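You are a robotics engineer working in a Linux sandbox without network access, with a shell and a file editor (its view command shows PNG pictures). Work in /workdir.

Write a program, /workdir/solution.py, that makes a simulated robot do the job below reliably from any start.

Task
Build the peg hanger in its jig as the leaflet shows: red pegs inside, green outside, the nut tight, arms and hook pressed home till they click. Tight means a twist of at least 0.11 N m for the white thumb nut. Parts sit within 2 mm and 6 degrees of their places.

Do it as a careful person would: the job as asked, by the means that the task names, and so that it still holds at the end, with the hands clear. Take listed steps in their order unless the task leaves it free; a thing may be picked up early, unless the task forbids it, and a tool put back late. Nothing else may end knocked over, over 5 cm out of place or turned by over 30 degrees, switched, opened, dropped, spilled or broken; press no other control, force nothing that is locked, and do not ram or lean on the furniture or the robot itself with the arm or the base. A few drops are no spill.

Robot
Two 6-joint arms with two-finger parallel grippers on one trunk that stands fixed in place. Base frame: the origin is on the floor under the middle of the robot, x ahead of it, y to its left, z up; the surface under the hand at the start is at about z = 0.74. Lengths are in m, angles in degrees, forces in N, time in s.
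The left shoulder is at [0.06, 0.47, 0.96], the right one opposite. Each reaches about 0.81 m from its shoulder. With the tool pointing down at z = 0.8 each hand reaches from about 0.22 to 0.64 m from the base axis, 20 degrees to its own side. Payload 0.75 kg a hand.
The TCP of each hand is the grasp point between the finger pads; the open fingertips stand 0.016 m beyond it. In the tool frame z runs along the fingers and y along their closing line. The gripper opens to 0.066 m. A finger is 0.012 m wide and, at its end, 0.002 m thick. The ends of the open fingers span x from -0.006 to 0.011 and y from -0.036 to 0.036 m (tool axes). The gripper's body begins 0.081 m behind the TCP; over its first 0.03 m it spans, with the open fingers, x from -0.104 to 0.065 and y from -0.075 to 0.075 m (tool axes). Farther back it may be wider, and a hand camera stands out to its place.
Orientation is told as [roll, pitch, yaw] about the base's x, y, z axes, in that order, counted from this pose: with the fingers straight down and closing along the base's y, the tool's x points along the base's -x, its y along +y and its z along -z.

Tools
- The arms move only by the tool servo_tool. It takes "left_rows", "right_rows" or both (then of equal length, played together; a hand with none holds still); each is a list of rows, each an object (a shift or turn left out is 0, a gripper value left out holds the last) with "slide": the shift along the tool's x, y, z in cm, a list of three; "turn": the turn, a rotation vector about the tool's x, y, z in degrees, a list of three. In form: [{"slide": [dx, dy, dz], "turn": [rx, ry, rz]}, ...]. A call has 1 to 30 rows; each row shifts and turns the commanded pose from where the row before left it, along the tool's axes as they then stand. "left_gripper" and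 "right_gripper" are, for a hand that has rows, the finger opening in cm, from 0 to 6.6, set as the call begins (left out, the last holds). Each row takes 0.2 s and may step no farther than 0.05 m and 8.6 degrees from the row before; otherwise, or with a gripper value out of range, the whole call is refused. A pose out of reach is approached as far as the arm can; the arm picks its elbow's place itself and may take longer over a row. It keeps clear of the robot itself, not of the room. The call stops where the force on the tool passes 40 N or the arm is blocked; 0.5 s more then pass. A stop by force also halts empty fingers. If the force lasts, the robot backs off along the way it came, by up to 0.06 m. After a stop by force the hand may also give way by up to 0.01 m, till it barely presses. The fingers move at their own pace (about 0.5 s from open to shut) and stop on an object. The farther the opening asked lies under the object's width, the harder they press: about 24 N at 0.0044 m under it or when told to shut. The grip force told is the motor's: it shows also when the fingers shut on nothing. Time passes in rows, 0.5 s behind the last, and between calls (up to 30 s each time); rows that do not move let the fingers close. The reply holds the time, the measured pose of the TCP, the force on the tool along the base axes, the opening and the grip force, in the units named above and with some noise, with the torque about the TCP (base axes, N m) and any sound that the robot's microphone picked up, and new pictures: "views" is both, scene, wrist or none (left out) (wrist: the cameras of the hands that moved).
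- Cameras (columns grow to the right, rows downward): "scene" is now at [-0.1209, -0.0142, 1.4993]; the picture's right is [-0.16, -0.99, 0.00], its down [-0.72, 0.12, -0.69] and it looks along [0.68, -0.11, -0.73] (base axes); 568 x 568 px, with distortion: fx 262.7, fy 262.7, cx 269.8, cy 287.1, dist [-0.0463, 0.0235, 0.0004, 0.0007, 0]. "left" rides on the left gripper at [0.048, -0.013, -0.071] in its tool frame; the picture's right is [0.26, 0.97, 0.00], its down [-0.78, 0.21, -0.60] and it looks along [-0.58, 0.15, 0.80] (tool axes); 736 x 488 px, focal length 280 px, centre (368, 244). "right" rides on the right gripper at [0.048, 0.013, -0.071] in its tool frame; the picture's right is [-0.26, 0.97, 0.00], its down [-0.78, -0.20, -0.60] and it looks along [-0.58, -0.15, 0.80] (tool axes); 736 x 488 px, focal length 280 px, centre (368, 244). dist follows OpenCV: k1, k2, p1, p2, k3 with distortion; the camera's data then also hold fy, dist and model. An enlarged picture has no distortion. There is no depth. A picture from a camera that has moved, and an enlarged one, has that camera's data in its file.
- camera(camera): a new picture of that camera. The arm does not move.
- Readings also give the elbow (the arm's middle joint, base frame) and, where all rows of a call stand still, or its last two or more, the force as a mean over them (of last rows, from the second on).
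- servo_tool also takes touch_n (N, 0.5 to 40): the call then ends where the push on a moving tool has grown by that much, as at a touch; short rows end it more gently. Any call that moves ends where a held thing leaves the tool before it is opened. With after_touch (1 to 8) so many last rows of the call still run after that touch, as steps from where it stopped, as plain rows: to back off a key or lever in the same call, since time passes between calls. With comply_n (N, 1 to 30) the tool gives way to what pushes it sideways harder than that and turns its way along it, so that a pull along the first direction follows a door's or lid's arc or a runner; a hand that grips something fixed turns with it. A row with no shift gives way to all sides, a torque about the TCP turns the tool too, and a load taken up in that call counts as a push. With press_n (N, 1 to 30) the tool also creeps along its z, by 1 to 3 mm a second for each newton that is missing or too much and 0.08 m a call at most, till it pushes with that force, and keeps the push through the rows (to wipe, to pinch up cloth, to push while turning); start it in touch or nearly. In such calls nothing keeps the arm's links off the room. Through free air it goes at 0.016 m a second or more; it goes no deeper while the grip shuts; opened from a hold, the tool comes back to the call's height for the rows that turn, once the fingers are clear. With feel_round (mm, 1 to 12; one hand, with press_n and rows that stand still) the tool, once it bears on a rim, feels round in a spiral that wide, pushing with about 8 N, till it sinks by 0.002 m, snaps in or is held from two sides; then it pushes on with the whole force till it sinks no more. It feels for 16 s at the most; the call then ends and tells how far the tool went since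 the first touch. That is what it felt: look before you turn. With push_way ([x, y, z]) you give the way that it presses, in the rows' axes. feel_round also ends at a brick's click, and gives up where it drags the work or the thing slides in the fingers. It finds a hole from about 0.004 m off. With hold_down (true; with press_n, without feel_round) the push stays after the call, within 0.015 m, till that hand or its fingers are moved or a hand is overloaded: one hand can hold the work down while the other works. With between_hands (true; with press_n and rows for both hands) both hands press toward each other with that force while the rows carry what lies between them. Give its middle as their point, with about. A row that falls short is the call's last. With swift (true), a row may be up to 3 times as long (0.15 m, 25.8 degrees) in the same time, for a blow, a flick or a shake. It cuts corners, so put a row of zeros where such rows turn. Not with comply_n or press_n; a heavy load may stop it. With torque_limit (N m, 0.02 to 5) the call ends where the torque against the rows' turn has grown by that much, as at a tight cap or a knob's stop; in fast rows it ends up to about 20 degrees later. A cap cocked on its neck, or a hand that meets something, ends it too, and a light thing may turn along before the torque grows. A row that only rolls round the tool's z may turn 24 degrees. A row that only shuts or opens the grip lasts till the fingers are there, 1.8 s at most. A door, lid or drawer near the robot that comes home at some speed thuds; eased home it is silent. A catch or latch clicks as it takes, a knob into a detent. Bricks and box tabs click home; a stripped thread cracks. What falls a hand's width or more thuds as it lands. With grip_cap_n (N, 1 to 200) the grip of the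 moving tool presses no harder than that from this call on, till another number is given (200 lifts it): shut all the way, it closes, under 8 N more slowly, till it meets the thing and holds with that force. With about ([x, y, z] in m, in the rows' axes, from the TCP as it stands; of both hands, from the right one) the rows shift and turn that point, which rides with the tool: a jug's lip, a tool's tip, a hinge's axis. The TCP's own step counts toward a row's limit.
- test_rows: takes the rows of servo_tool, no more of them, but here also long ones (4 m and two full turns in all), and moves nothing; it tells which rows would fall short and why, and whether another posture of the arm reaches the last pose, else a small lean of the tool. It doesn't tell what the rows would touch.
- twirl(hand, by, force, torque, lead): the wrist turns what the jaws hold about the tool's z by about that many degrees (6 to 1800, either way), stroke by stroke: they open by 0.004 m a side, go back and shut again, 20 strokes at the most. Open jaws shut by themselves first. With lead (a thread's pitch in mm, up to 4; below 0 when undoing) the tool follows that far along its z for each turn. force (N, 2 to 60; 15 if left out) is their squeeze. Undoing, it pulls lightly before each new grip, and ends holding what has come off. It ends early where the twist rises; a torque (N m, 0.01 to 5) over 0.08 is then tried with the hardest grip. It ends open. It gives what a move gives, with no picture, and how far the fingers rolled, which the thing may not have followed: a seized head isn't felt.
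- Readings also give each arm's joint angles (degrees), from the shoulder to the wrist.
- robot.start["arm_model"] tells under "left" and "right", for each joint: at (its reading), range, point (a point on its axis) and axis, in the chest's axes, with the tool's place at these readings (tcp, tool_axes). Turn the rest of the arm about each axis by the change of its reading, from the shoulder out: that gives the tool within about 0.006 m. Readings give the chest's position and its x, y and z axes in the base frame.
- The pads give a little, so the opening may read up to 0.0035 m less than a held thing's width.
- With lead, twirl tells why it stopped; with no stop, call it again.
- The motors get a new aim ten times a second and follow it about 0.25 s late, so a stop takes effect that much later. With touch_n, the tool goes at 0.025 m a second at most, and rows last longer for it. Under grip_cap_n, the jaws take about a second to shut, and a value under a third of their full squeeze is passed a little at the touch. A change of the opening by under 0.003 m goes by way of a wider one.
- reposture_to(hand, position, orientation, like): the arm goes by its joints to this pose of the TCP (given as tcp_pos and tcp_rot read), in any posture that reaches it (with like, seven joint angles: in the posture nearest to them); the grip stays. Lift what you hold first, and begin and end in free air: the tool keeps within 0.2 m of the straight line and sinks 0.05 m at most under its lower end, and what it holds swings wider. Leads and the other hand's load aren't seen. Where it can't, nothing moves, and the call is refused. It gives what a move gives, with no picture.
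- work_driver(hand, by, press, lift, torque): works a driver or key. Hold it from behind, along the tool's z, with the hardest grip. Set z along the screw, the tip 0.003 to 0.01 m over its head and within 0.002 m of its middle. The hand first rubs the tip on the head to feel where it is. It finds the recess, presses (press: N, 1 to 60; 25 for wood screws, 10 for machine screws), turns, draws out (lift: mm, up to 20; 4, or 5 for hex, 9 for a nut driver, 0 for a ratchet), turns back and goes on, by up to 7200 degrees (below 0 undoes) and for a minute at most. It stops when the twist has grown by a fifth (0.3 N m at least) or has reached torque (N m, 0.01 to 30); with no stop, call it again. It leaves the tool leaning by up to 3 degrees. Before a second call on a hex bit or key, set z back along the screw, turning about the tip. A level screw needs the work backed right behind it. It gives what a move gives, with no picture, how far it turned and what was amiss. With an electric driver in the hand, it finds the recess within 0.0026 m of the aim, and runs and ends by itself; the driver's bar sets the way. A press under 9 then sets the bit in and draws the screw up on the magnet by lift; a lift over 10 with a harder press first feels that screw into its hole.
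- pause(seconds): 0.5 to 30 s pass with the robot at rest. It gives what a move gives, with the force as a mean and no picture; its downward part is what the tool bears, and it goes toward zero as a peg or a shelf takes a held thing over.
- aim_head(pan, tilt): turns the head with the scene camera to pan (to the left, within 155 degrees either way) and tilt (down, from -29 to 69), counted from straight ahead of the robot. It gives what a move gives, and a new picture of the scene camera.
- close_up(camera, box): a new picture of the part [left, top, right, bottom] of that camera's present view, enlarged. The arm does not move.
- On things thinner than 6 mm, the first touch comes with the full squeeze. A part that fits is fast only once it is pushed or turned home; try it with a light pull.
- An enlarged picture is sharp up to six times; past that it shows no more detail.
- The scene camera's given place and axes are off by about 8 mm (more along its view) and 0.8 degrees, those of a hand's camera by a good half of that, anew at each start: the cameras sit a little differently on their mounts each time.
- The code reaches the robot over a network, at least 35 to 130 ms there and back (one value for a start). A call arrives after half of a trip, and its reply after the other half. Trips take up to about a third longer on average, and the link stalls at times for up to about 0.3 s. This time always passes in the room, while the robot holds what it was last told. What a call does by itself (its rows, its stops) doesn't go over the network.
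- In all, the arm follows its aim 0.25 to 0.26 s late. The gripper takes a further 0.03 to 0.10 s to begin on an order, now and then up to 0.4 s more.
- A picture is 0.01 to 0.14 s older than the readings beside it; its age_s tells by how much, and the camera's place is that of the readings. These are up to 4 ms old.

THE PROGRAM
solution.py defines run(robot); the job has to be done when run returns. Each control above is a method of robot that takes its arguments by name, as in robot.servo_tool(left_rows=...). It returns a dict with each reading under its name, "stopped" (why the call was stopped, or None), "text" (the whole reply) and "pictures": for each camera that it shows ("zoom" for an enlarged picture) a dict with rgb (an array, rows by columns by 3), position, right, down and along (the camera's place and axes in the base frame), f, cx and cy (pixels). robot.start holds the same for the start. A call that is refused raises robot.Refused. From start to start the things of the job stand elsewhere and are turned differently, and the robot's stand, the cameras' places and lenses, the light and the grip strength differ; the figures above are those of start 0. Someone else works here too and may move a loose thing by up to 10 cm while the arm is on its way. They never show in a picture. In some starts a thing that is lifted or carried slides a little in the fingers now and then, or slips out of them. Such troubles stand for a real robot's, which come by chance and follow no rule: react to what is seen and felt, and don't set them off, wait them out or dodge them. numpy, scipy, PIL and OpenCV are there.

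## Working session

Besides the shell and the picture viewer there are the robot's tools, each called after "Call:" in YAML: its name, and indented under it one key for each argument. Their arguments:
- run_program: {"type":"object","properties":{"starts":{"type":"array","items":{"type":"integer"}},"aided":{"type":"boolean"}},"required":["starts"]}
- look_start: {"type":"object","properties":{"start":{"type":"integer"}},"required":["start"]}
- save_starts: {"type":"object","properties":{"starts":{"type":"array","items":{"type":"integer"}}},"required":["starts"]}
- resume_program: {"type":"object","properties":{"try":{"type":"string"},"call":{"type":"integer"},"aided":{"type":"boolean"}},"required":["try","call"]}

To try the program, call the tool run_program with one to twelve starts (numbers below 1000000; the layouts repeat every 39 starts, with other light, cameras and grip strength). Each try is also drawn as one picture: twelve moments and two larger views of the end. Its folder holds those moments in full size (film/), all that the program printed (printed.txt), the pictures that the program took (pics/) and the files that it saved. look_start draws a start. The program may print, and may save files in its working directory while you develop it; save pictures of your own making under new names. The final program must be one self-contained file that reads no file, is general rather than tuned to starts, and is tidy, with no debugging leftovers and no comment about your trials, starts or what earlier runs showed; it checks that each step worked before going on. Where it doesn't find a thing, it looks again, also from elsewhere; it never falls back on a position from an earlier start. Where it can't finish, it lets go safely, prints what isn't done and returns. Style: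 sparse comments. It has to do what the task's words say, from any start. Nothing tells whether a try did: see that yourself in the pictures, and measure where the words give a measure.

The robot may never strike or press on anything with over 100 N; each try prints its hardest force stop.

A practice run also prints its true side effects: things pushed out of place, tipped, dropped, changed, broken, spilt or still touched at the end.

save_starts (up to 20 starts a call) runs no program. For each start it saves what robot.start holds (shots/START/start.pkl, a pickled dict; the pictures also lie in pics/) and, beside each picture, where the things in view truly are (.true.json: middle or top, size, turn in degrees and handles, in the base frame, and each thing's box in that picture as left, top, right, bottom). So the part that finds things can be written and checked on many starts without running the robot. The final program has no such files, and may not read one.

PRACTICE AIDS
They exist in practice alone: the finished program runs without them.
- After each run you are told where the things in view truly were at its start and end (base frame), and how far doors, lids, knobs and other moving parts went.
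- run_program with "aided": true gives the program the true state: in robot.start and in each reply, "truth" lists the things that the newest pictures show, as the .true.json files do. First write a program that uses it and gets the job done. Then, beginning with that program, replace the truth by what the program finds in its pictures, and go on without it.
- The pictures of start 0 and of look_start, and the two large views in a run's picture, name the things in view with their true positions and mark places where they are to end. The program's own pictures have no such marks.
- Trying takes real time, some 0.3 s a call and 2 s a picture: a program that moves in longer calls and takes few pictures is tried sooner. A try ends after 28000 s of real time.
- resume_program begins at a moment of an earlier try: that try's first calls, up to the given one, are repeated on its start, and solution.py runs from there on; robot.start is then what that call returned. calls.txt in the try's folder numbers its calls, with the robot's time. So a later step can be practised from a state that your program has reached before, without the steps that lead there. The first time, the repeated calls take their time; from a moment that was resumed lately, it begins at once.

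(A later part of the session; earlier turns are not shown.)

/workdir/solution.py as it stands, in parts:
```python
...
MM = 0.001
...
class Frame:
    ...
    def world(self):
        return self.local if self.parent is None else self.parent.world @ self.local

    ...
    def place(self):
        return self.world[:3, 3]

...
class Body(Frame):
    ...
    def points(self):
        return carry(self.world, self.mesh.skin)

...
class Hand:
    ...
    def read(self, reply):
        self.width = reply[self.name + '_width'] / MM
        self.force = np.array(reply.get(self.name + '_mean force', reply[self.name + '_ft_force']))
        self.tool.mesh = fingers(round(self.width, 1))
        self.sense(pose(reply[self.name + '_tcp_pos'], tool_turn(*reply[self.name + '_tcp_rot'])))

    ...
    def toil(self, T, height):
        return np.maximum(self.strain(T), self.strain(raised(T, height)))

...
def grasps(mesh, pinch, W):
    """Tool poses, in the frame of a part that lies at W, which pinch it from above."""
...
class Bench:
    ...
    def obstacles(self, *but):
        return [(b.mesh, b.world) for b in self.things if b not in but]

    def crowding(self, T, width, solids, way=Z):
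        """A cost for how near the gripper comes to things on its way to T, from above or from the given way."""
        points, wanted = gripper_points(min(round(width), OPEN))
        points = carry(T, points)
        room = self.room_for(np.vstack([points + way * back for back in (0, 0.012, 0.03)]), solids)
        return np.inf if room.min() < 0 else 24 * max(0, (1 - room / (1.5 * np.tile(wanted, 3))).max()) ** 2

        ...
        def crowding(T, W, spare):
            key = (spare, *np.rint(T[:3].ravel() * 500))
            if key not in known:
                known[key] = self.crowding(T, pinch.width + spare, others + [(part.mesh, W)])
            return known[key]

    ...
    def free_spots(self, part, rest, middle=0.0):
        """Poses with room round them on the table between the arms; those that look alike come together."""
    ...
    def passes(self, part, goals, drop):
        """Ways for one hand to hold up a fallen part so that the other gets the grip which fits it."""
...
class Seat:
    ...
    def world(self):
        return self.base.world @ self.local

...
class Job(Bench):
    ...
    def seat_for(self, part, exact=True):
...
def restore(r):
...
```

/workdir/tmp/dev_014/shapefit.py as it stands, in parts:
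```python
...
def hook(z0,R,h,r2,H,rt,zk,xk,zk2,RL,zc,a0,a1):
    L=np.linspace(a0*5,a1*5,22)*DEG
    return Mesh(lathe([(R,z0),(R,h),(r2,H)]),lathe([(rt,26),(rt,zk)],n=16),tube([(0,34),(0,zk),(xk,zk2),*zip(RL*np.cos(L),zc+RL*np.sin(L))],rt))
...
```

Call:
run_program:
  starts: [0,1,2,3,4,5,6,7,8,9,10,11]

```text
start 0: the program ran to its end; ended at 346 s after 228 calls; force stops 0; side effects: none; picture: runs/018_start0/film.png
truly, at the start (base frame, m): white hanger arm middle [0.619, 0.249, 0.759], turned -1.0 degrees; red hanging peg middle [0.511, -0.37, 0.792], turned -91.0 degrees; green hanging peg middle [0.591, -0.371, 0.792], turned -91.0 degrees; white hanger arm middle [0.618, 0.189, 0.759], turned -1.0 degrees; red hanging peg middle [0.511, -0.42, 0.792], turned -91.0 degrees; green hanging peg middle [0.591, -0.421, 0.792], turned -91.0 degrees; white hanger arm middle [0.617, 0.129, 0.759], turned -1.0 degrees; red hanging peg middle [0.51, -0.47, 0.792], turned -91.0 degrees; green hanging peg middle [0.59, -0.471, 0.792], turned -91.0 degrees; white hanger arm middle [0.616, 0.069, 0.759], turned -1.0 degrees; red hanging peg middle [0.51, -0.52, 0.792], turned -91.0 degrees; green hanging peg middle [0.59, -0.521, 0.792], turned -91.0 degrees; purple cover disc middle [0.501, 0.241, 0.754], turned 89.0 degrees; white thumb nut middle [0.499, 0.161, 0.755], turned 89.0 degrees; purple swivel hook middle [0.498, 0.081, 0.795], turned -91.0 degrees; orange t-shirt middle [0.611, 0.479, 0.775], its own corners (two of the hem, then the upper outer ends) [[0.583, 0.445, 0.746], [0.594, 0.503, 0.745], [0.579, 0.565, 0.745], [0.648, 0.431, 0.745]], the middle of its top edge [0.627, 0.535, 0.766], 20% lying open
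truly, at the end (base frame, m): white hanger arm middle [0.63, -0.152, 0.83], turned -2.0 degrees; red hanging peg middle [0.627, -0.152, 0.817], turned 87.0 degrees; green hanging peg middle [0.591, -0.371, 0.792], turned -90.0 degrees; white hanger arm middle [0.617, 0.19, 0.759], turned -1.0 degrees; red hanging peg middle [0.51, -0.42, 0.792], turned -90.0 degrees; green hanging peg middle [0.59, -0.421, 0.792], turned -90.0 degrees; white hanger arm middle [0.615, 0.13, 0.759], turned -1.0 degrees; red hanging peg middle [0.51, -0.47, 0.792], turned -90.0 degrees; green hanging peg middle [0.59, -0.471, 0.792], turned -90.0 degrees; white hanger arm middle [0.614, 0.07, 0.759], turned -1.0 degrees; red hanging peg middle [0.509, -0.52, 0.792], turned -90.0 degrees; green hanging peg middle [0.589, -0.52, 0.792], turned -91.0 degrees; purple cover disc middle [0.5, 0.243, 0.754], turned 89.0 degrees; white thumb nut middle [0.498, 0.163, 0.755], turned 89.0 degrees; purple swivel hook middle [0.335, -0.089, 0.786], turned -60.0 degrees; purple hanger hub middle [0.555, -0.15, 0.84], turned -92.0 degrees
140 Trying again: dropped on purpose.
228 done

start 1: the program ran to its end; ended at 318 s after 199 calls; force stops 0; side effects: none; picture: runs/018_start1/film.png
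truly, at the start (base frame, m): white hanger arm middle [0.616, 0.241, 0.759], turned 2.0 degrees; red hanging peg middle [0.52, -0.376, 0.792], turned -90.0 degrees; green hanging peg middle [0.6, -0.376, 0.792], turned -90.0 degrees; white hanger arm middle [0.618, 0.181, 0.759], turned 2.0 degrees; red hanging peg middle [0.52, -0.426, 0.792], turned -90.0 degrees; green hanging peg middle [0.6, -0.426, 0.792], turned -90.0 degrees; white hanger arm middle [0.619, 0.121, 0.759], turned 2.0 degrees; red hanging peg middle [0.52, -0.476, 0.792], turned -90.0 degrees; green hanging peg middle [0.6, -0.476, 0.792], turned -90.0 degrees; white hanger arm middle [0.621, 0.061, 0.759], turned 2.0 degrees; red hanging peg middle [0.519, -0.526, 0.792], turned -90.0 degrees; green hanging peg middle [0.599, -0.526, 0.792], turned -90.0 degrees; purple cover disc middle [0.498, 0.227, 0.754], turned 92.0 degrees; white thumb nut middle [0.5, 0.147, 0.755], turned 92.0 degrees; purple swivel hook middle [0.502, 0.067, 0.795], turned -88.0 degrees; peg board middle [0.57, -0.451, 0.777], turned -90.0 degrees
truly, at the end (base frame, m): white hanger arm middle [0.63, -0.149, 0.83], turned 1.0 degrees; red hanging peg middle [0.52, -0.376, 0.792], turned -90.0 degrees; green hanging peg middle [0.655, -0.177, 0.793], turned -89.0 degrees; white hanger arm middle [0.618, 0.181, 0.759], turned 2.0 degrees; red hanging peg middle [0.52, -0.426, 0.792], turned -90.0 degrees; green hanging peg middle [0.6, -0.427, 0.792], turned -90.0 degrees; white hanger arm middle [0.619, 0.121, 0.759], turned 2.0 degrees; red hanging peg middle [0.52, -0.476, 0.792], turned -90.0 degrees; green hanging peg middle [0.6, -0.477, 0.792], turned -90.0 degrees; white hanger arm middle [0.621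, 0.061, 0.759], turned 2.0 degrees; red hanging peg middle [0.519, -0.526, 0.792], turned -90.0 degrees; green hanging peg middle [0.599, -0.527, 0.792], turned -90.0 degrees; purple cover disc middle [0.498, 0.228, 0.754], turned 92.0 degrees; white thumb nut middle [0.5, 0.148, 0.755], turned 92.0 degrees; purple swivel hook middle [0.335, -0.094, 0.786], turned -60.0 degrees; dish cloth middle [0.316, 0.494, 0.74], its own corners [[0.189, 0.624, 0.741], [0.184, 0.375, 0.741], [0.437, 0.368, 0.741], [0.441, 0.617, 0.741]], 100% lying open
132 Trying again: dropped on purpose.
165 Trying again: there is no way to grip the green peg.
169 Trying again: there is no way to grip the green peg.
173 Trying again: there is no way to grip the green peg.
177 Trying again: there is no way to grip the green peg.
181 Trying again: there is no way to grip the green peg.
185 Trying again: there is no way to grip the green peg.
189 Trying again: there is no way to grip the green peg.
193 Trying again: there is no way to grip the green peg.
197 Trying again: there is no way to grip the green peg.
197 Stopped the green peg fails again and again

start 2: the program ran to its end; ended at 259 s after 149 calls; force stops 0; side effects: none; picture: runs/018_start2/film.png
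truly, at the start (base frame, m): white hanger arm middle [0.62, 0.255, 0.759], turned -4.0 degrees; red hanging peg middle [0.521, -0.367, 0.792], turned -94.0 degrees; green hanging peg middle [0.601, -0.374, 0.792], turned -94.0 degrees; white hanger arm middle [0.615, 0.195, 0.759], turned -4.0 degrees; red hanging peg middle [0.517, -0.417, 0.792], turned -94.0 degrees; green hanging peg middle [0.597, -0.423, 0.792], turned -94.0 degrees; white hanger arm middle [0.611, 0.135, 0.759], turned -4.0 degrees; red hanging peg middle [0.513, -0.467, 0.792], turned -94.0 degrees; green hanging peg middle [0.593, -0.473, 0.792], turned -94.0 degrees; white hanger arm middle [0.607, 0.075, 0.759], turned -4.0 degrees; red hanging peg middle [0.509, -0.517, 0.792], turned -94.0 degrees; green hanging peg middle [0.589, -0.523, 0.792], turned -94.0 degrees; purple cover disc middle [0.501, 0.253, 0.754], turned 86.0 degrees; white thumb nut middle [0.495, 0.174, 0.755], turned 86.0 degrees; purple swivel hook middle [0.489, 0.094, 0.795], turned -94.0 degrees; orange t-shirt middle [0.611, 0.479, 0.775], its own corners (two of the hem, then the upper outer ends) [[0.583, 0.445, 0.746], [0.594, 0.503, 0.745], [0.579, 0.565, 0.745], [0.648, 0.431, 0.745]], the middle of its top edge [0.627, 0.535, 0.766], 20% lying open
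truly, at the end (base frame, m): white hanger arm middle [0.62, 0.255, 0.759], turned -4.0 degrees; red hanging peg middle [0.521, -0.367, 0.792], turned -94.0 degrees; green hanging peg middle [0.601, -0.374, 0.792], turned -94.0 degrees; white hanger arm middle [0.615, 0.195, 0.759], turned -4.0 degrees; red hanging peg middle [0.517, -0.417, 0.792], turned -94.0 degrees; green hanging peg middle [0.597, -0.423, 0.792], turned -94.0 degrees; white hanger arm middle [0.611, 0.136, 0.759], turned -4.0 degrees; red hanging peg middle [0.513, -0.467, 0.792], turned -94.0 degrees; green hanging peg middle [0.593, -0.473, 0.792], turned -94.0 degrees; white hanger arm middle [0.606, 0.076, 0.759], turned -4.0 degrees; red hanging peg middle [0.509, -0.517, 0.792], turned -94.0 degrees; green hanging peg middle [0.589, -0.523, 0.792], turned -94.0 degrees; purple cover disc middle [0.501, 0.254, 0.754], turned 86.0 degrees; white thumb nut middle [0.495, 0.174, 0.755], turned 86.0 degrees; purple swivel hook middle [0.555, -0.15, 0.913], turned -90.0 degrees; purple hanger hub middle [0.555, -0.15, 0.84], turned -90.0 degrees
61 Trying again: dropped on purpose.
149 done

start 3: the program ran to its end; ended at 235 s after 148 calls; force stops 0; side effects: none; picture: runs/018_start3/film.png
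truly, at the start (base frame, m): white hanger arm middle [0.614, 0.245, 0.759], turned 0.0 degrees; red hanging peg middle [0.524, -0.375, 0.792], turned -89.0 degrees; green hanging peg middle [0.604, -0.374, 0.792], turned -89.0 degrees; white hanger arm middle [0.614, 0.185, 0.759], turned 0.0 degrees; red hanging peg middle [0.525, -0.425, 0.792], turned -89.0 degrees; green hanging peg middle [0.605, -0.424, 0.792], turned -89.0 degrees; white hanger arm middle [0.614, 0.125, 0.759], turned 0.0 degrees; red hanging peg middle [0.525, -0.475, 0.792], turned -89.0 degrees; green hanging peg middle [0.605, -0.474, 0.792], turned -89.0 degrees; white hanger arm middle [0.614, 0.065, 0.759], turned 0.0 degrees; red hanging peg middle [0.526, -0.525, 0.792], turned -89.0 degrees; green hanging peg middle [0.606, -0.524, 0.792], turned -89.0 degrees; purple cover disc middle [0.495, 0.235, 0.754], turned 90.0 degrees; white thumb nut middle [0.495, 0.155, 0.755], turned 90.0 degrees; purple swivel hook middle [0.495, 0.075, 0.795], turned -90.0 degrees; purple hanger hub middle [0.555, -0.15, 0.84], turned -90.0 degrees
truly, at the end (base frame, m): white hanger arm middle [0.36, -0.082, 0.75], turned 66.0 degrees; red hanging peg middle [0.524, -0.375, 0.792], turned -89.0 degrees; green hanging peg middle [0.604, -0.374, 0.792], turned -89.0 degrees; white hanger arm middle [0.613, 0.185, 0.759], turned 0.0 degrees; red hanging peg middle [0.525, -0.425, 0.792], turned -89.0 degrees; green hanging peg middle [0.605, -0.424, 0.792], turned -89.0 degrees; white hanger arm middle [0.613, 0.125, 0.759], turned 0.0 degrees; red hanging peg middle [0.525, -0.475, 0.792], turned -89.0 degrees; green hanging peg middle [0.605, -0.474, 0.792], turned -89.0 degrees; white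 hanger arm middle [0.614, 0.065, 0.759], turned 0.0 degrees; red hanging peg middle [0.526, -0.525, 0.792], turned -89.0 degrees; green hanging peg middle [0.606, -0.524, 0.792], turned -89.0 degrees; purple cover disc middle [0.495, 0.235, 0.754], turned 90.0 degrees; white thumb nut middle [0.495, 0.155, 0.755], turned 90.0 degrees; purple swivel hook middle [0.264, -0.096, 0.747], turned -64.0 degrees; dish cloth middle [0.316, 0.494, 0.74], its own corners [[0.189, 0.624, 0.741], [0.184, 0.375, 0.741], [0.437, 0.368, 0.741], [0.441, 0.617, 0.741]], 100% lying open
97 Trying again: dropped on purpose.
114 Trying again: there is no way to grip the arm.
118 Trying again: there is no way to grip the arm.
122 Trying again: there is no way to grip the arm.
126 Trying again: there is no way to grip the arm.
130 Trying again: there is no way to grip the arm.
134 Trying again: there is no way to grip the arm.
138 Trying again: there is no way to grip the arm.
142 Trying again: there is no way to grip the arm.
146 Trying again: there is no way to grip the arm.
146 Stopped the arm fails again and again

start 4: the program ran to its end; ended at 274 s after 169 calls; force stops 0; side effects: none; picture: runs/018_start4/film.png
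truly, at the start (base frame, m): white hanger arm middle [0.62, 0.239, 0.759], turned -2.0 degrees; red hanging peg middle [0.524, -0.384, 0.792], turned -93.0 degrees; green hanging peg middle [0.604, -0.389, 0.792], turned -93.0 degrees; white hanger arm middle [0.618, 0.179, 0.759], turned -2.0 degrees; red hanging peg middle [0.522, -0.434, 0.792], turned -93.0 degrees; green hanging peg middle [0.601, -0.439, 0.792], turned -93.0 degrees; white hanger arm middle [0.616, 0.119, 0.759], turned -2.0 degrees; red hanging peg middle [0.519, -0.484, 0.792], turned -93.0 degrees; green hanging peg middle [0.599, -0.489, 0.792], turned -93.0 degrees; white hanger arm middle [0.613, 0.059, 0.759], turned -2.0 degrees; red hanging peg middle [0.516, -0.534, 0.792], turned -93.0 degrees; green hanging peg middle [0.596, -0.538, 0.792], turned -93.0 degrees; purple cover disc middle [0.502, 0.233, 0.754], turned 88.0 degrees; white thumb nut middle [0.498, 0.153, 0.755], turned 88.0 degrees; purple swivel hook middle [0.495, 0.073, 0.795], turned -92.0 degrees; purple hanger hub middle [0.555, -0.15, 0.84], turned -90.0 degrees
truly, at the end (base frame, m): white hanger arm middle [0.63, -0.149, 0.83], turned 1.0 degrees; red hanging peg middle [0.524, -0.384, 0.792], turned -93.0 degrees; green hanging peg middle [0.604, -0.389, 0.792], turned -93.0 degrees; white hanger arm middle [0.618, 0.179, 0.759], turned -2.0 degrees; red hanging peg middle [0.522, -0.434, 0.792], turned -93.0 degrees; green hanging peg middle [0.601, -0.439, 0.792], turned -93.0 degrees; white hanger arm middle [0.615, 0.119, 0.759], turned -2.0 degrees; red hanging peg middle [0.519, -0.484, 0.792], turned -93.0 degrees; green hanging peg middle [0.599, -0.489, 0.792], turned -93.0 degrees; white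 hanger arm middle [0.613, 0.059, 0.759], turned -2.0 degrees; red hanging peg middle [0.516, -0.534, 0.792], turned -93.0 degrees; green hanging peg middle [0.596, -0.538, 0.792], turned -93.0 degrees; purple cover disc middle [0.501, 0.234, 0.754], turned 88.0 degrees; white thumb nut middle [0.498, 0.154, 0.755], turned 88.0 degrees; purple swivel hook middle [0.33, -0.089, 0.786], turned -61.0 degrees; purple hanger hub middle [0.555, -0.15, 0.84], turned -90.0 degrees
101 Trying again: dropped on purpose.
169 done

start 5: the program ran to its end; ended at 762 s after 426 calls; force stops 0; side effects: none; picture: runs/018_start5/film.png
truly, at the start (base frame, m): white hanger arm middle [0.614, 0.245, 0.759], turned 0.0 degrees; red hanging peg middle [0.522, -0.377, 0.792], turned -94.0 degrees; green hanging peg middle [0.602, -0.383, 0.792], turned -94.0 degrees; white hanger arm middle [0.614, 0.185, 0.759], turned 0.0 degrees; red hanging peg middle [0.518, -0.427, 0.792], turned -94.0 degrees; green hanging peg middle [0.598, -0.433, 0.792], turned -94.0 degrees; white hanger arm middle [0.614, 0.125, 0.759], turned 0.0 degrees; red hanging peg middle [0.514, -0.477, 0.792], turned -94.0 degrees; green hanging peg middle [0.594, -0.483, 0.792], turned -94.0 degrees; white hanger arm middle [0.614, 0.065, 0.759], turned 0.0 degrees; red hanging peg middle [0.511, -0.527, 0.792], turned -94.0 degrees; green hanging peg middle [0.59, -0.533, 0.792], turned -94.0 degrees; purple cover disc middle [0.495, 0.235, 0.754], turned 90.0 degrees; white thumb nut middle [0.495, 0.155, 0.755], turned 90.0 degrees; purple swivel hook middle [0.495, 0.075, 0.795], turned -90.0 degrees; purple hanger hub middle [0.555, -0.15, 0.84], turned -90.0 degrees
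truly, at the end (base frame, m): white hanger arm middle [0.613, 0.245, 0.759], turned 0.0 degrees; red hanging peg middle [0.522, -0.377, 0.792], turned -94.0 degrees; green hanging peg middle [0.602, -0.383, 0.792], turned -94.0 degrees; white hanger arm middle [0.613, 0.185, 0.759], turned 0.0 degrees; red hanging peg middle [0.518, -0.427, 0.792], turned -94.0 degrees; green hanging peg middle [0.598, -0.433, 0.792], turned -94.0 degrees; white hanger arm middle [0.613, 0.125, 0.759], turned 0.0 degrees; red hanging peg middle [0.514, -0.477, 0.792], turned -94.0 degrees; green hanging peg middle [0.594, -0.483, 0.792], turned -94.0 degrees; white hanger arm middle [0.613, 0.065, 0.759], turned 0.0 degrees; red hanging peg middle [0.511, -0.527, 0.792], turned -94.0 degrees; green hanging peg middle [0.59, -0.533, 0.792], turned -94.0 degrees; purple cover disc middle [0.298, -0.026, 0.745], turned 134.0 degrees; white thumb nut middle [0.495, 0.155, 0.755], turned 90.0 degrees; purple swivel hook middle [0.378, -0.04, 0.747], turned -42.0 degrees; dish cloth middle [0.316, 0.494, 0.74], its own corners [[0.189, 0.624, 0.741], [0.184, 0.375, 0.741], [0.437, 0.368, 0.741], [0.441, 0.617, 0.741]], 100% lying open
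99 Trying again: dropped on purpose.
215 Trying again: the cover disc is not seated.
256 Trying again: the cover disc is not seated.
298 Trying again: the cover disc is not seated.
336 Trying again: the cover disc is not seated.
359 Trying again: the right arm did not follow.
373 Trying again: the right arm did not follow.
387 Trying again: the right arm did not follow.
400 Trying again: the right arm did not follow.
413 Trying again: the right arm did not follow.
413 Stopped the cover disc fails again and again

start 6: the program ran to its end; ended at 231 s after 148 calls; force stops 0; side effects: none; picture: runs/018_start6/film.png
truly, at the start (base frame, m): white hanger arm middle [0.614, 0.245, 0.759], turned 0.0 degrees; red hanging peg middle [0.526, -0.369, 0.792], turned -91.0 degrees; green hanging peg middle [0.606, -0.37, 0.792], turned -91.0 degrees; white hanger arm middle [0.614, 0.185, 0.759], turned 0.0 degrees; red hanging peg middle [0.526, -0.419, 0.792], turned -91.0 degrees; green hanging peg middle [0.606, -0.42, 0.792], turned -91.0 degrees; white hanger arm middle [0.614, 0.125, 0.759], turned 0.0 degrees; red hanging peg middle [0.525, -0.469, 0.792], turned -91.0 degrees; green hanging peg middle [0.605, -0.47, 0.792], turned -91.0 degrees; white hanger arm middle [0.614, 0.065, 0.759], turned 0.0 degrees; red hanging peg middle [0.524, -0.519, 0.792], turned -91.0 degrees; green hanging peg middle [0.604, -0.52, 0.792], turned -91.0 degrees; purple cover disc middle [0.495, 0.235, 0.754], turned 90.0 degrees; white thumb nut middle [0.495, 0.155, 0.755], turned 90.0 degrees; purple swivel hook middle [0.495, 0.075, 0.795], turned -90.0 degrees; arm board middle [0.575, 0.155, 0.75], turned -90.0 degrees
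truly, at the end (base frame, m): white hanger arm middle [0.614, 0.246, 0.759], turned 0.0 degrees; red hanging peg middle [0.526, -0.369, 0.792], turned -91.0 degrees; green hanging peg middle [0.606, -0.37, 0.792], turned -91.0 degrees; white hanger arm middle [0.613, 0.186, 0.759], turned 0.0 degrees; red hanging peg middle [0.526, -0.419, 0.792], turned -91.0 degrees; green hanging peg middle [0.606, -0.42, 0.792], turned -91.0 degrees; white hanger arm middle [0.613, 0.126, 0.759], turned 0.0 degrees; red hanging peg middle [0.525, -0.469, 0.792], turned -91.0 degrees; green hanging peg middle [0.605, -0.47, 0.792], turned -91.0 degrees; white hanger arm middle [0.613, 0.066, 0.759], turned 0.0 degrees; red hanging peg middle [0.524, -0.519, 0.792], turned -91.0 degrees; green hanging peg middle [0.604, -0.52, 0.792], turned -91.0 degrees; purple cover disc middle [0.495, 0.236, 0.754], turned 90.0 degrees; white thumb nut middle [0.554, -0.15, 0.837], turned 135.0 degrees; purple swivel hook middle [0.28, -0.137, 0.747], turned -29.0 degrees; purple hanger hub middle [0.555, -0.15, 0.84], turned -90.0 degrees
101 Trying again: dropped on purpose.
148 done

start 7: the program ran to its end; ended at 551 s after 366 calls; force stops 0; side effects: none; picture: runs/018_start7/film.png
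truly, at the start (base frame, m): white hanger arm middle [0.614, 0.245, 0.759], turned 0.0 degrees; red hanging peg middle [0.506, -0.384, 0.792], turned -86.0 degrees; green hanging peg middle [0.586, -0.378, 0.792], turned -86.0 degrees; white hanger arm middle [0.614, 0.185, 0.759], turned 0.0 degrees; red hanging peg middle [0.51, -0.434, 0.792], turned -86.0 degrees; green hanging peg middle [0.59, -0.427, 0.792], turned -86.0 degrees; white hanger arm middle [0.614, 0.125, 0.759], turned 0.0 degrees; red hanging peg middle [0.514, -0.483, 0.792], turned -86.0 degrees; green hanging peg middle [0.594, -0.477, 0.792], turned -86.0 degrees; white hanger arm middle [0.614, 0.065, 0.759], turned 0.0 degrees; red hanging peg middle [0.518, -0.533, 0.792], turned -86.0 degrees; green hanging peg middle [0.598, -0.527, 0.792], turned -86.0 degrees; purple cover disc middle [0.495, 0.235, 0.754], turned 90.0 degrees; white thumb nut middle [0.495, 0.155, 0.755], turned 90.0 degrees; purple swivel hook middle [0.495, 0.075, 0.795], turned -90.0 degrees; peg board middle [0.562, -0.455, 0.777], turned -86.0 degrees
truly, at the end (base frame, m): white hanger arm middle [0.629, -0.15, 0.83], turned 0.0 degrees; red hanging peg middle [0.517, -0.367, 0.85], turned -86.0 degrees; green hanging peg middle [0.586, -0.378, 0.792], turned -86.0 degrees; white hanger arm middle [0.613, 0.185, 0.759], turned 0.0 degrees; red hanging peg middle [0.51, -0.434, 0.792], turned -86.0 degrees; green hanging peg middle [0.59, -0.427, 0.792], turned -86.0 degrees; white hanger arm middle [0.613, 0.125, 0.759], turned 0.0 degrees; red hanging peg middle [0.514, -0.483, 0.792], turned -86.0 degrees; green hanging peg middle [0.594, -0.477, 0.792], turned -86.0 degrees; white hanger arm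 middle [0.613, 0.065, 0.759], turned 0.0 degrees; red hanging peg middle [0.518, -0.533, 0.792], turned -86.0 degrees; green hanging peg middle [0.598, -0.527, 0.792], turned -86.0 degrees; purple cover disc middle [0.495, 0.235, 0.754], turned 90.0 degrees; white thumb nut middle [0.495, 0.155, 0.755], turned 90.0 degrees; purple swivel hook middle [0.336, -0.091, 0.786], turned -60.0 degrees; dish cloth middle [0.316, 0.494, 0.74], its own corners [[0.189, 0.624, 0.741], [0.184, 0.375, 0.741], [0.437, 0.368, 0.741], [0.441, 0.617, 0.741]], 100% lying open
129 Trying again: dropped on purpose.
155 Trying again: there is no way to grip the red peg.
171 Trying again: there is no way to grip the red peg.
202 Trying again: there is no way to grip the red peg.
221 Trying again: there is no way to grip the red peg.
243 Trying again: the red peg is not where it was.
285 Trying again: there is no way to grip the red peg.
329 Trying again: there is no way to grip the red peg.
345 Trying again: there is no way to grip the red peg.
363 Trying again: the red peg is not where it was.
363 Stopped the red peg fails again and again

start 8: the program ran to its end; ended at 376 s after 243 calls; force stops 0; side effects: none; picture: runs/018_start8/film.png
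truly, at the start (base frame, m): white hanger arm middle [0.616, 0.254, 0.759], turned -3.0 degrees; red hanging peg middle [0.52, -0.377, 0.792], turned -89.0 degrees; green hanging peg middle [0.6, -0.376, 0.792], turned -89.0 degrees; white hanger arm middle [0.613, 0.194, 0.759], turned -3.0 degrees; red hanging peg middle [0.521, -0.427, 0.792], turned -89.0 degrees; green hanging peg middle [0.601, -0.426, 0.792], turned -89.0 degrees; white hanger arm middle [0.61, 0.134, 0.759], turned -3.0 degrees; red hanging peg middle [0.522, -0.477, 0.792], turned -89.0 degrees; green hanging peg middle [0.602, -0.476, 0.792], turned -89.0 degrees; white hanger arm middle [0.608, 0.074, 0.759], turned -3.0 degrees; red hanging peg middle [0.524, -0.527, 0.792], turned -89.0 degrees; green hanging peg middle [0.604, -0.526, 0.792], turned -89.0 degrees; purple cover disc middle [0.497, 0.249, 0.754], turned 87.0 degrees; white thumb nut middle [0.494, 0.169, 0.755], turned 87.0 degrees; purple swivel hook middle [0.49, 0.089, 0.795], turned -93.0 degrees; peg board middle [0.572, -0.451, 0.777], turned -89.0 degrees
truly, at the end (base frame, m): white hanger arm middle [0.63, -0.15, 0.83], turned 0.0 degrees; red hanging peg middle [0.641, -0.213, 0.766], turned -123.0 degrees; green hanging peg middle [0.6, -0.376, 0.792], turned -89.0 degrees; white hanger arm middle [0.612, 0.194, 0.759], turned -3.0 degrees; red hanging peg middle [0.521, -0.427, 0.792], turned -89.0 degrees; green hanging peg middle [0.601, -0.426, 0.792], turned -89.0 degrees; white hanger arm middle [0.555, -0.225, 0.83], turned -90.0 degrees; red hanging peg middle [0.522, -0.477, 0.792], turned -89.0 degrees; green hanging peg middle [0.602, -0.476, 0.792], turned -89.0 degrees; white hanger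 arm middle [0.607, 0.074, 0.759], turned -3.0 degrees; red hanging peg middle [0.524, -0.527, 0.792], turned -89.0 degrees; green hanging peg middle [0.604, -0.526, 0.792], turned -89.0 degrees; purple cover disc middle [0.497, 0.25, 0.754], turned 87.0 degrees; white thumb nut middle [0.493, 0.17, 0.755], turned 87.0 degrees; purple swivel hook middle [0.329, -0.09, 0.786], turned -60.0 degrees; dish cloth middle [0.316, 0.494, 0.74], its own corners [[0.188, 0.624, 0.741], [0.184, 0.375, 0.741], [0.437, 0.368, 0.741], [0.441, 0.618, 0.741]], 100% lying open
191 Trying again: dropped on purpose.
209 Trying again: there is no way to grip the red peg.
213 Trying again: there is no way to grip the red peg.
217 Trying again: there is no way to grip the red peg.
221 Trying again: there is no way to grip the red peg.
225 Trying again: there is no way to grip the red peg.
229 Trying again: there is no way to grip the red peg.
233 Trying again: there is no way to grip the red peg.
237 Trying again: there is no way to grip the red peg.
241 Trying again: there is no way to grip the red peg.
241 Stopped the red peg fails again and again

start 9: the program ran to its end; ended at 179 s after 127 calls; force stops 0; side effects: none; picture: runs/018_start9/film.png
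truly, at the start (base frame, m): white hanger arm middle [0.609, 0.245, 0.759], turned 3.0 degrees; red hanging peg middle [0.519, -0.38, 0.792], turned -86.0 degrees; green hanging peg middle [0.598, -0.374, 0.792], turned -86.0 degrees; white hanger arm middle [0.612, 0.185, 0.759], turned 3.0 degrees; red hanging peg middle [0.522, -0.43, 0.792], turned -86.0 degrees; green hanging peg middle [0.602, -0.424, 0.792], turned -86.0 degrees; white hanger arm middle [0.615, 0.125, 0.759], turned 3.0 degrees; red hanging peg middle [0.526, -0.48, 0.792], turned -86.0 degrees; green hanging peg middle [0.606, -0.474, 0.792], turned -86.0 degrees; white hanger arm middle [0.619, 0.065, 0.759], turned 3.0 degrees; red hanging peg middle [0.53, -0.53, 0.792], turned -86.0 degrees; green hanging peg middle [0.61, -0.524, 0.792], turned -86.0 degrees; purple cover disc middle [0.491, 0.229, 0.754], turned 93.0 degrees; white thumb nut middle [0.496, 0.149, 0.755], turned 93.0 degrees; purple swivel hook middle [0.5, 0.069, 0.795], turned -87.0 degrees; arm board middle [0.575, 0.153, 0.75], turned -87.0 degrees
truly, at the end (base frame, m): white hanger arm middle [0.609, 0.245, 0.759], turned 3.0 degrees; red hanging peg middle [0.519, -0.38, 0.792], turned -86.0 degrees; green hanging peg middle [0.598, -0.374, 0.792], turned -86.0 degrees; white hanger arm middle [0.612, 0.185, 0.759], turned 3.0 degrees; red hanging peg middle [0.522, -0.43, 0.792], turned -86.0 degrees; green hanging peg middle [0.602, -0.424, 0.792], turned -86.0 degrees; white hanger arm middle [0.615, 0.125, 0.759], turned 3.0 degrees; red hanging peg middle [0.526, -0.48, 0.792], turned -86.0 degrees; green hanging peg middle [0.606, -0.474, 0.792], turned -86.0 degrees; white hanger arm middle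 [0.619, 0.065, 0.759], turned 3.0 degrees; red hanging peg middle [0.53, -0.53, 0.792], turned -86.0 degrees; green hanging peg middle [0.61, -0.524, 0.792], turned -86.0 degrees; purple cover disc middle [0.491, 0.229, 0.754], turned 93.0 degrees; white thumb nut middle [0.496, 0.149, 0.755], turned 93.0 degrees; purple swivel hook middle [0.555, -0.15, 0.913], turned -90.0 degrees; purple hanger hub middle [0.555, -0.15, 0.84], turned -90.0 degrees
66 Trying again: dropped on purpose.
127 done

start 10: the program ran to its end; ended at 686 s after 465 calls; force stops 0; side effects: none; picture: runs/018_start10/film.png
truly, at the start (base frame, m): white hanger arm middle [0.621, 0.273, 0.759], turned 0.0 degrees; red hanging peg middle [0.519, -0.387, 0.792], turned -89.0 degrees; green hanging peg middle [0.599, -0.386, 0.792], turned -89.0 degrees; white hanger arm middle [0.621, 0.213, 0.759], turned 0.0 degrees; red hanging peg middle [0.519, -0.437, 0.792], turned -89.0 degrees; green hanging peg middle [0.599, -0.436, 0.792], turned -89.0 degrees; white hanger arm middle [0.621, 0.153, 0.759], turned 0.0 degrees; red hanging peg middle [0.52, -0.487, 0.792], turned -89.0 degrees; green hanging peg middle [0.6, -0.486, 0.792], turned -89.0 degrees; white hanger arm middle [0.621, 0.093, 0.759], turned 0.0 degrees; red hanging peg middle [0.521, -0.537, 0.792], turned -89.0 degrees; green hanging peg middle [0.601, -0.536, 0.792], turned -89.0 degrees; purple cover disc middle [0.503, 0.263, 0.754], turned 90.0 degrees; white thumb nut middle [0.503, 0.183, 0.755], turned 90.0 degrees; purple swivel hook middle [0.503, 0.103, 0.795], turned -90.0 degrees; peg board middle [0.57, -0.461, 0.777], turned -89.0 degrees
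truly, at the end (base frame, m): white hanger arm middle [0.621, 0.274, 0.759], turned 0.0 degrees; red hanging peg middle [0.519, -0.387, 0.792], turned -89.0 degrees; green hanging peg middle [0.599, -0.386, 0.792], turned -89.0 degrees; white hanger arm middle [0.621, 0.214, 0.759], turned 0.0 degrees; red hanging peg middle [0.519, -0.437, 0.792], turned -89.0 degrees; green hanging peg middle [0.599, -0.436, 0.792], turned -89.0 degrees; white hanger arm middle [0.62, 0.154, 0.759], turned 0.0 degrees; red hanging peg middle [0.52, -0.487, 0.792], turned -89.0 degrees; green hanging peg middle [0.6, -0.486, 0.792], turned -89.0 degrees; white hanger arm middle [0.62, 0.094, 0.759], turned 0.0 degrees; red hanging peg middle [0.521, -0.537, 0.792], turned -89.0 degrees; green hanging peg middle [0.601, -0.536, 0.792], turned -89.0 degrees; purple cover disc middle [0.556, -0.151, 0.836], turned -88.0 degrees; white thumb nut middle [0.502, 0.184, 0.755], turned 90.0 degrees; purple swivel hook middle [0.33, -0.094, 0.786], turned -60.0 degrees; dish cloth middle [0.316, 0.494, 0.74], its own corners [[0.189, 0.624, 0.741], [0.184, 0.375, 0.741], [0.437, 0.368, 0.741], [0.441, 0.617, 0.741]], 100% lying open
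111 Trying again: the cover disc is not seated.
158 Trying again: the cover disc is not seated.
199 Trying again: the cover disc is not seated.
234 Trying again: the cover disc is not seated.
273 Trying again: the cover disc is not seated.
312 Trying again: the cover disc is not seated.
348 Trying again: the cover disc is not seated.
389 Trying again: the cover disc is not seated.
425 Trying again: the cover disc is not seated.
461 Trying again: the cover disc is not seated.
461 Stopped the cover disc fails again and again

start 11: the program ran to its end; ended at 290 s after 166 calls; force stops 0; side effects: none; picture: runs/018_start11/film.png
truly, at the start (base frame, m): white hanger arm middle [0.613, 0.245, 0.759], turned 0.0 degrees; red hanging peg middle [0.523, -0.378, 0.792], turned -95.0 degrees; green hanging peg middle [0.603, -0.385, 0.792], turned -95.0 degrees; white hanger arm middle [0.613, 0.185, 0.759], turned 0.0 degrees; red hanging peg middle [0.519, -0.428, 0.792], turned -95.0 degrees; green hanging peg middle [0.598, -0.435, 0.792], turned -95.0 degrees; white hanger arm middle [0.613, 0.125, 0.759], turned 0.0 degrees; red hanging peg middle [0.515, -0.478, 0.792], turned -95.0 degrees; green hanging peg middle [0.594, -0.485, 0.792], turned -95.0 degrees; white hanger arm middle [0.613, 0.065, 0.759], turned 0.0 degrees; red hanging peg middle [0.51, -0.528, 0.792], turned -95.0 degrees; green hanging peg middle [0.59, -0.535, 0.792], turned -95.0 degrees; purple cover disc middle [0.495, 0.235, 0.754], turned 90.0 degrees; white thumb nut middle [0.495, 0.155, 0.755], turned 90.0 degrees; purple swivel hook middle [0.495, 0.075, 0.795], turned -90.0 degrees; arm board middle [0.575, 0.155, 0.75], turned -90.0 degrees
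truly, at the end (base frame, m): white hanger arm middle [0.614, 0.245, 0.759], turned 0.0 degrees; red hanging peg middle [0.523, -0.378, 0.792], turned -95.0 degrees; green hanging peg middle [0.603, -0.385, 0.792], turned -95.0 degrees; white hanger arm middle [0.614, 0.185, 0.759], turned 0.0 degrees; red hanging peg middle [0.519, -0.428, 0.792], turned -95.0 degrees; green hanging peg middle [0.598, -0.435, 0.792], turned -95.0 degrees; white hanger arm middle [0.614, 0.125, 0.759], turned 0.0 degrees; red hanging peg middle [0.515, -0.478, 0.792], turned -95.0 degrees; green hanging peg middle [0.594, -0.485, 0.792], turned -95.0 degrees; white hanger arm middle [0.615, 0.065, 0.759], turned 0.0 degrees; red hanging peg middle [0.51, -0.528, 0.792], turned -95.0 degrees; green hanging peg middle [0.59, -0.535, 0.792], turned -95.0 degrees; purple cover disc middle [0.495, 0.234, 0.754], turned 90.0 degrees; white thumb nut middle [0.496, 0.154, 0.755], turned 90.0 degrees; purple swivel hook middle [0.555, -0.15, 0.913], turned -90.0 degrees; purple hanger hub middle [0.555, -0.15, 0.84], turned -90.0 degrees
83 Trying again: dropped on purpose.
166 done
```

```bash
cd /workdir
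for s in 0 2 3 4 5 6 9 11; do echo "== $s"; grep -E ">> (HAND|HUNT|VOUCH|SET_)|PLAN|SPOT|DROP|!!" runs/018_start$s/trace.txt | awk '/DROP/{f=1} f' | cut -c1-150 | head -9; done
```

```text
== 0
 136 DROP red peg [ 369.3 -325.5  841.7]
 150 >> VOUCH red peg
 151 >> VOUCH red peg
 152 >> VOUCH red peg
 153 >> HUNT red peg 
 154 SPOT red peg None 0.96 [ 272.1 -343.6  749. ] up [-0.7 -9.9  1.3] [0.96, 0.93, 0.93, 0.94, 0.93, 0.74, 0.75, 0.71, 0.79, 0.94, 0.91, 0.94] 1.6
 156 SPOT red peg right 0.97 [ 273.5 -343.9  745.9] up [-9.7 -1.8  1.8] [0.9, 0.72, 0.97, 0.95, 0.64, 0.34, 0.41, 0.24, 0.17, 0.38, 0.21, 0.35] 1.2
 159 PLAN red peg Carry 12.1 right at [ 294.9 -336.1  750.7] w 21.8 pick lean 4 yaw 20 goal [300.    0.  750.8] yaw 60 lean 13
 177 PLAN red peg Pass 13.7 left at [300.2  -1.5 750.7] w 9.5 pick lean 24 yaw -120 goal [404.9  86.6 947.5] yaw -99 lean 39
== 2
  57 DROP hook [356.4  40.7 782.8]
  69 >> VOUCH hook
  70 >> VOUCH hook
  71 >> VOUCH hook
  72 >> HUNT hook 
  73 SPOT hook None 0.95 [416.2  61.3 758. ] up [-0.2 10.   0.5] [0.95, 0.83, 0.31, 0.94, 0.93, 0.95, 0.82, 0.79, 0.82, 0.22, 0.18, 0.19, 0.78, 0.63, 
  75 SPOT hook left 0.95 [421.1  61.6 754.2] up [-0.2 10.   0.4] [0.95, 0.77, 0.8, 0.95, 0.95, 0.95, 0.95, 0.78, 0.78, 0.2, 0.76, 0.21, 0.15, 0.22, 0.
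  78 PLAN hook Carry 15.2 right at [384.7  33.2 751.5] w 19 pick lean 12 yaw 40 goal [ 330.  -180.   751.1] yaw 180 lean 4
 101 PLAN hook Pass 14.8 left at [ 331.  -179.3  751.3] w 7.2 pick lean 32 yaw -91 goal [372.  -33.  869.7] yaw -62 lean 39
== 3
  93 DROP arm [330.1 -89.5 839.4]
 105 >> VOUCH arm
 106 >> VOUCH arm
 107 >> VOUCH arm
 108 >> HUNT arm 
 109 SPOT arm None 0.94 [364.9 -87.8 743.8] up [  0.2   0.2 -10. ] [0.99, 0.79, 0.59, 1.0, 0.43, 0.54, 0.56, 0.51, 0.54, 0.48, 0.5, 0.34, 0.51, 0.8, 0
 111 SPOT arm right 0.81 [361.1 -88.5 750.7] up [ -0.1   0.  -10. ] [0.86, 0.72, 0.41, 0.87, 0.41, 0.53, 0.3, 0.38, 0.54, 0.4, 0.44, 0.52, 0.58, 0.24,
== 4
  97 DROP arm [352.  -42.8 876.5]
  98    !! servo_tool ['heard: thud'] None
 110 >> VOUCH arm
 111 >> VOUCH arm
 112 >> VOUCH arm
 113 >> HUNT arm 
 114 SPOT arm None 0.88 [328.   55.9 749. ] up [ -0.2   0.3 -10. ] [0.53, 0.93, 0.66, 0.94, 0.44, 0.34, 0.82, 0.68, 0.43, 0.23, 0.15, 0.16, 0.14, 0.29
 116 SPOT arm left 0.88 [328.3  56.4 749.9] up [  0.1   0.2 -10. ] [0.94, 0.42, 0.83, 0.41, 0.49, 0.93, 0.83, 0.38, 0.24, 0.04, 0.85, 0.06, 0.04, 0.06
 119 PLAN arm Pass 33.4 left at [335.5   1.6 747.6] w 12.6 pick lean 16 yaw -81 goal [ 288.6  -99.9 1018.2] yaw 135 lean 52
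== 5
  95 DROP cover disc [353.  -31.4 857. ]
 108 >> VOUCH cover disc
 109 >> VOUCH cover disc
 110 >> VOUCH cover disc
 111 >> HUNT cover disc 
 112 SPOT cover disc None 0.89 [ 309.8 -124.6  749.8] up [ 0.1 -0.2 10. ] [0.89, 0.83, 0.89, 0.87, 0.85, 0.92, 0.91, 0.91, 0.92, 0.92, 0.91, 0.84, Non
 114 SPOT cover disc right 0.79 [ 311.3 -127.9  748.3] up [  0.1   0.  -10. ] [0.72, 0.85, 0.69, 0.82, 0.85, 0.73, 0.83, 0.72, 0.83, 0.84, 0.7, 0.69, 
 117 PLAN cover disc Carry 20.0 right at [ 310.5 -125.1  753.1] w 56 pick lean 4 yaw 43 goal [360.    0.  749.9] yaw 180 lean 4
 137 PLAN cover disc Carry 18.8 left at [359.5   0.4 752.7] w 56 pick lean 4 yaw -55 goal [330.   30.  749.6] yaw 180 lean 7
== 6
  97 DROP thumb nut [359.  -28.  830.1]
 109 >> VOUCH thumb nut
 110 >> VOUCH thumb nut
 111 >> VOUCH thumb nut
 112 >> HUNT thumb nut 
 113 SPOT thumb nut None 0.97 [387.3 -15.9 743.9] up [-0.3  0.1 10. ] [0.57, 0.56, 0.13, 0.13, 0.97, 0.11, 0.58, 0.12, None, 0.28, 0.17, 0.24, 0.29, 0
 115 SPOT thumb nut right 0.98 [386.4 -14.8 744.2] up [-0.2 -0.1 10. ] [0.35, 0.98, 0.12, 0.29, None, np.float64(0.0), 0.15, 0.4, 0.11, np.float64(0.0
 118 PLAN thumb nut Carry 1.4 right at [386.7 -15.5 738.8] w 28 pick lean 12 yaw -162 goal [ 558.7 -144.4  850.9] yaw -90 lean 11
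== 9
  62 DROP hook [489.8  97.9 831.4]
  74 >> VOUCH hook
  78 PLAN hook Carry 2.1 left at [487.5  96.6 750. ] w 19 pick lean 16 yaw -86 goal [330.  -90.  739.7] yaw -60 lean 16
  97 PLAN hook Carry 1.3 right at [329.6 -90.4 739.7] w 19 pick lean 20 yaw 120 goal [ 553.5 -148.4  866.5] yaw -90 lean 20
 121    !! servo_tool ['heard: snap'] None
== 11
  79 DROP hook [ 541.5 -161.8  905.4]
  90 >> VOUCH hook
  91 >> VOUCH hook
  92 >> VOUCH hook
  93 >> HUNT hook 
  94 SPOT hook None 1.0 [ 479.  -192.2  756.4] up [ 0.8  9.9 -1.4] [0.96, 0.97, 0.81, 0.8, 0.8, 0.84, 0.23, 0.97, None, 1.0, None, 0.78, None, 0.49, N
  96 SPOT hook right 0.96 [ 469.8 -190.8  767.3] up [ 0.5  9.9 -1. ] [0.95, 0.95, 0.96, 0.73, 0.73, 0.24, 0.75, 0.96, 0.96, 0.93, 0.27, 0.3, 0.94, 0.8
  99 PLAN hook Carry 19.5 right at [ 507.7 -165.8  771.6] w 7.2 pick lean 5 yaw 33 goal [360.  -60.  752.7] yaw -90 lean 3
 117 PLAN hook Pass 18.8 left at [361.6 -61.2 752.6] w 7.2 pick lean 4 yaw -2 goal [415.4 -84.9 876.2] yaw -2 lean 45
```

```bash
cd /workdir; for s in 11 15; do n=$(grep -n "slipped" runs/017_start$s/trace.txt | head -1 | cut -d: -f1); sed -n "$((n-9)),$((n))p" runs/017_start$s/trace.txt | cut -c1-140; echo; done
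```

```text
 168 left trim  at [583.4 135.3 775.1]  w 26.9 F [-9.2  6.5  1.2] Tz -0.06 asked [ 0.3 -1.1  2.8]
 169 left trim  at [583.7 134.5 775. ]  w 26.9 F [ 1.  -0.1 -0.7] Tz -0.01 asked [-0.5 -0.9  1.8]
 170 left trim  at [583.6 134.5 775. ]  w 26.9 F [ 3.7 -3.2 -0.4] Tz 0.03 asked [-0.8 -0.   1.9]
 171 left trim  at [582.1 135.6 774.6]  w 26.9 F [ 1.8 -1.  -1.2] Tz 0.04 asked [-0.7 -0.   1.9]
 172 left trim  at [580.4 136.8 774.7]  w 26.9 F [-3.1  2.8 -1.1] Tz -0.01 asked [ 0.9 -1.1  2.3]
 173 left trim  at [581.7 135.1 775.3]  w 26.9 F [-3.6  1.6 -1.1] Tz -0.07 asked [ 2.6 -2.4  2.3]
 174 left trim  at [583.9 133.5 778.3]  w 26.9 F [-1.1  1.1 -0.2] Tz -0.08 asked [ 1.3 -0.7  1.7]
 174 left settle False at [583.9 133.5 778.3] err [ 1.  -1.   1.4] mm [-0.   0.6  0. ] deg w 26.9 F [-1.1  1.1 -0.2] Tz -0.08 
 175 left grip  at [584.7 133.2 779.5]  w 12.1 F [-3.8  3.1 -0.1] Tz -0.05 
 176 PRINT the arm slipped out; trying again

 277    see left cover disc 0.91 [ 0.  -0.2  0.1] mm [ 0.1  0.1 -0. ] deg 
 278 left move  at [509.5 239.9 768.3] err [ 0.7 -1.8 -0. ] mm [-0.2 -0.3 -0.3] deg w 65.8 F [0.1 1.2 1.2] Tz 0.03 
 279 left trim  at [508.8 241.8 767.3]  w 65.8 F [0.8 0.3 0.4] Tz 0.04 asked [-0.7  1.9  0. ]
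 279 left settle True at [508.8 241.8 767.3] err [ 0.   0.1 -1. ] mm [ 0.  -0.1  0.2] deg w 65.8 F [0.8 0.3 0.4] Tz 0.04 
 280 left grip  at [508.9 242.2 767. ]  w 56.6 F [-0.1 -0.3  1.8] Tz -0.01 
 281 left move  at [507.3 243.2 789.8] err [-1.7  1.  -2.2] mm [0.1 0.3 0.2] deg w 56.6 F [ 1.5 -0.7 -3.4] Tz -0.06 
 282    see left cover disc 0.94 [-0.1  0.  -0.1] mm [ 0.1  0.4 -0.3] deg 
 282 >> LAY left 
 284    !! servo_tool ['stopped in row 7 (left hand): the held thing left the tool; the commanded pose is now the measured one'] stopped in 
 284 PRINT the cover disc slipped out; trying again
```

```bash
cd /workdir/dev; cat > sim3.py <<'EOF'
import sys,pickle,os,glob
os.chdir('/workdir/tmp'); exec(open('/workdir/solution.py').read())
class R: start={}
say=_print
def load(run,k=-1):
    global CKPT
    CKPT=sorted(glob.glob('/workdir/runs/%s_start%s/*.ckpt'%tuple(run.split('/'))))[k]; return restore(R())
if __name__=='__main__':
  for run in sys.argv[1:]:
    j=load(run); part=j.todo[0]; seat=j.seat_for(part); say(run,part.name,part.middle/MM,'up',part.world[2,:3]*10,'axis',part.world[:3,2]*10,'low',part.points[:,2].min()/MM,'table',j.table.place[2]/MM,'hook',j.hook.middle/MM)
    for pinch in dict.fromkeys((part.kind.pinch,*part.kind.spares)):
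        holds=grasps(part.mesh,pinch,part.world)
        if not len(holds): continue
        for h in j.hands:
            c=h.toil(part.world@holds,0.025); ok=np.nonzero(c<np.inf)[0]
            cr=np.array([j.crowding(part.world@holds[i],pinch.width+14,j.obstacles()) for i in ok])
            say('  ',pinch.width,h.name,len(holds),'reach',len(ok),'free',(cr<np.inf).sum(),'best',np.sort(cr+c[ok])[:4])
    say('  spots',len(list(j.free_spots(part,part.rest))))
    if not part.upright: say('  passes',len(j.passes(part,seat.goals,seat.drop)))
EOF
python3 sim3.py 018/3 018/8 018/1 018/7; grep -E "did not follow" -B4 ../runs/018_start5/trace.txt | head -7 | cut -c1-170
```

```text
018/3 arm [362.5 -87.4 747.4] up [  0.1   0.2 -10. ] axis [  0.2   0.  -10. ] low 736.1289864469495 table 740.1878582567241 hook [329.1 -88.7 785.3]
   12.6 left 50 reach 9 free 0 best [inf inf inf inf]
   12.6 right 50 reach 29 free 0 best [inf inf inf inf]
   12.6 left 50 reach 19 free 0 best [inf inf inf inf]
   12.6 right 50 reach 24 free 0 best [inf inf inf inf]
  spots 125
  passes 30
018/8 red peg [ 641.4 -219.7  763.1] up [-9.6  2.4  1.5] axis [ 8.  -5.8  1.5] low 753.3534191324022 table 740.5208434287342 hook [333.3 -89.8 786. ]
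   21.8 left 50 reach 0 free 0 best []
   21.8 right 50 reach 8 free 0 best [inf inf inf inf]
   9.5 left 50 reach 0 free 0 best []
   9.5 right 50 reach 15 free 0 best [inf inf inf inf]
  spots 164
  passes 47
018/1 green peg [ 670.2 -169.7  810. ] up [-8.8  1.2  4.6] axis [-8.4 -3.   4.6] low 790.1162292323434 table 739.3812420399712 hook [332.7 -93.2 784.6]
   21.8 left 50 reach 0 free 0 best []
   21.8 right 50 reach 10 free 0 best [inf inf inf inf]
   9.5 left 50 reach 0 free 0 best []
   9.5 right 50 reach 7 free 0 best [inf inf inf inf]
  spots 173
  passes 46
018/7 red peg [ 548.3 -335.1  774.9] up [-0.  -9.7 -2.3] axis [ 6.7  7.  -2.3] low 757.0509419157858 table 740.9151148008963 hook [332.7 -91.3 786.7]
   21.8 left 50 reach 0 free 0 best []
   21.8 right 50 reach 31 free 0 best [inf inf inf inf]
   9.5 left 50 reach 0 free 0 best []
   9.5 right 50 reach 34 free 0 best [inf inf inf inf]
  spots 165
  passes 48
 357    see right cover disc 0.99 [ 0.  -0.1 -0. ] mm [ 0.5 -0.3 -0. ] deg 
 358    see left hub 0.9 [-0.1 -0.5  0.7] mm [ 0.1  0.  -0. ] deg 
 358    see left cover disc 0.94 [-0.4 -0.4  0.2] mm [0.2 0.1 0.3] deg 
 359    !! servo_tool ['right hand out of reach, approached as far as the arm can: row 6 (row 6: joint 6 at its end (1 is at the shoulder); short by 0.001 m and 4.0 degre
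 359 PRINT Trying again: the right arm did not follow.
--
 371    see right cover disc 1.0 [ 0.   0.  -0.1] mm [ 0.2  0.1 -0.2] deg 
```

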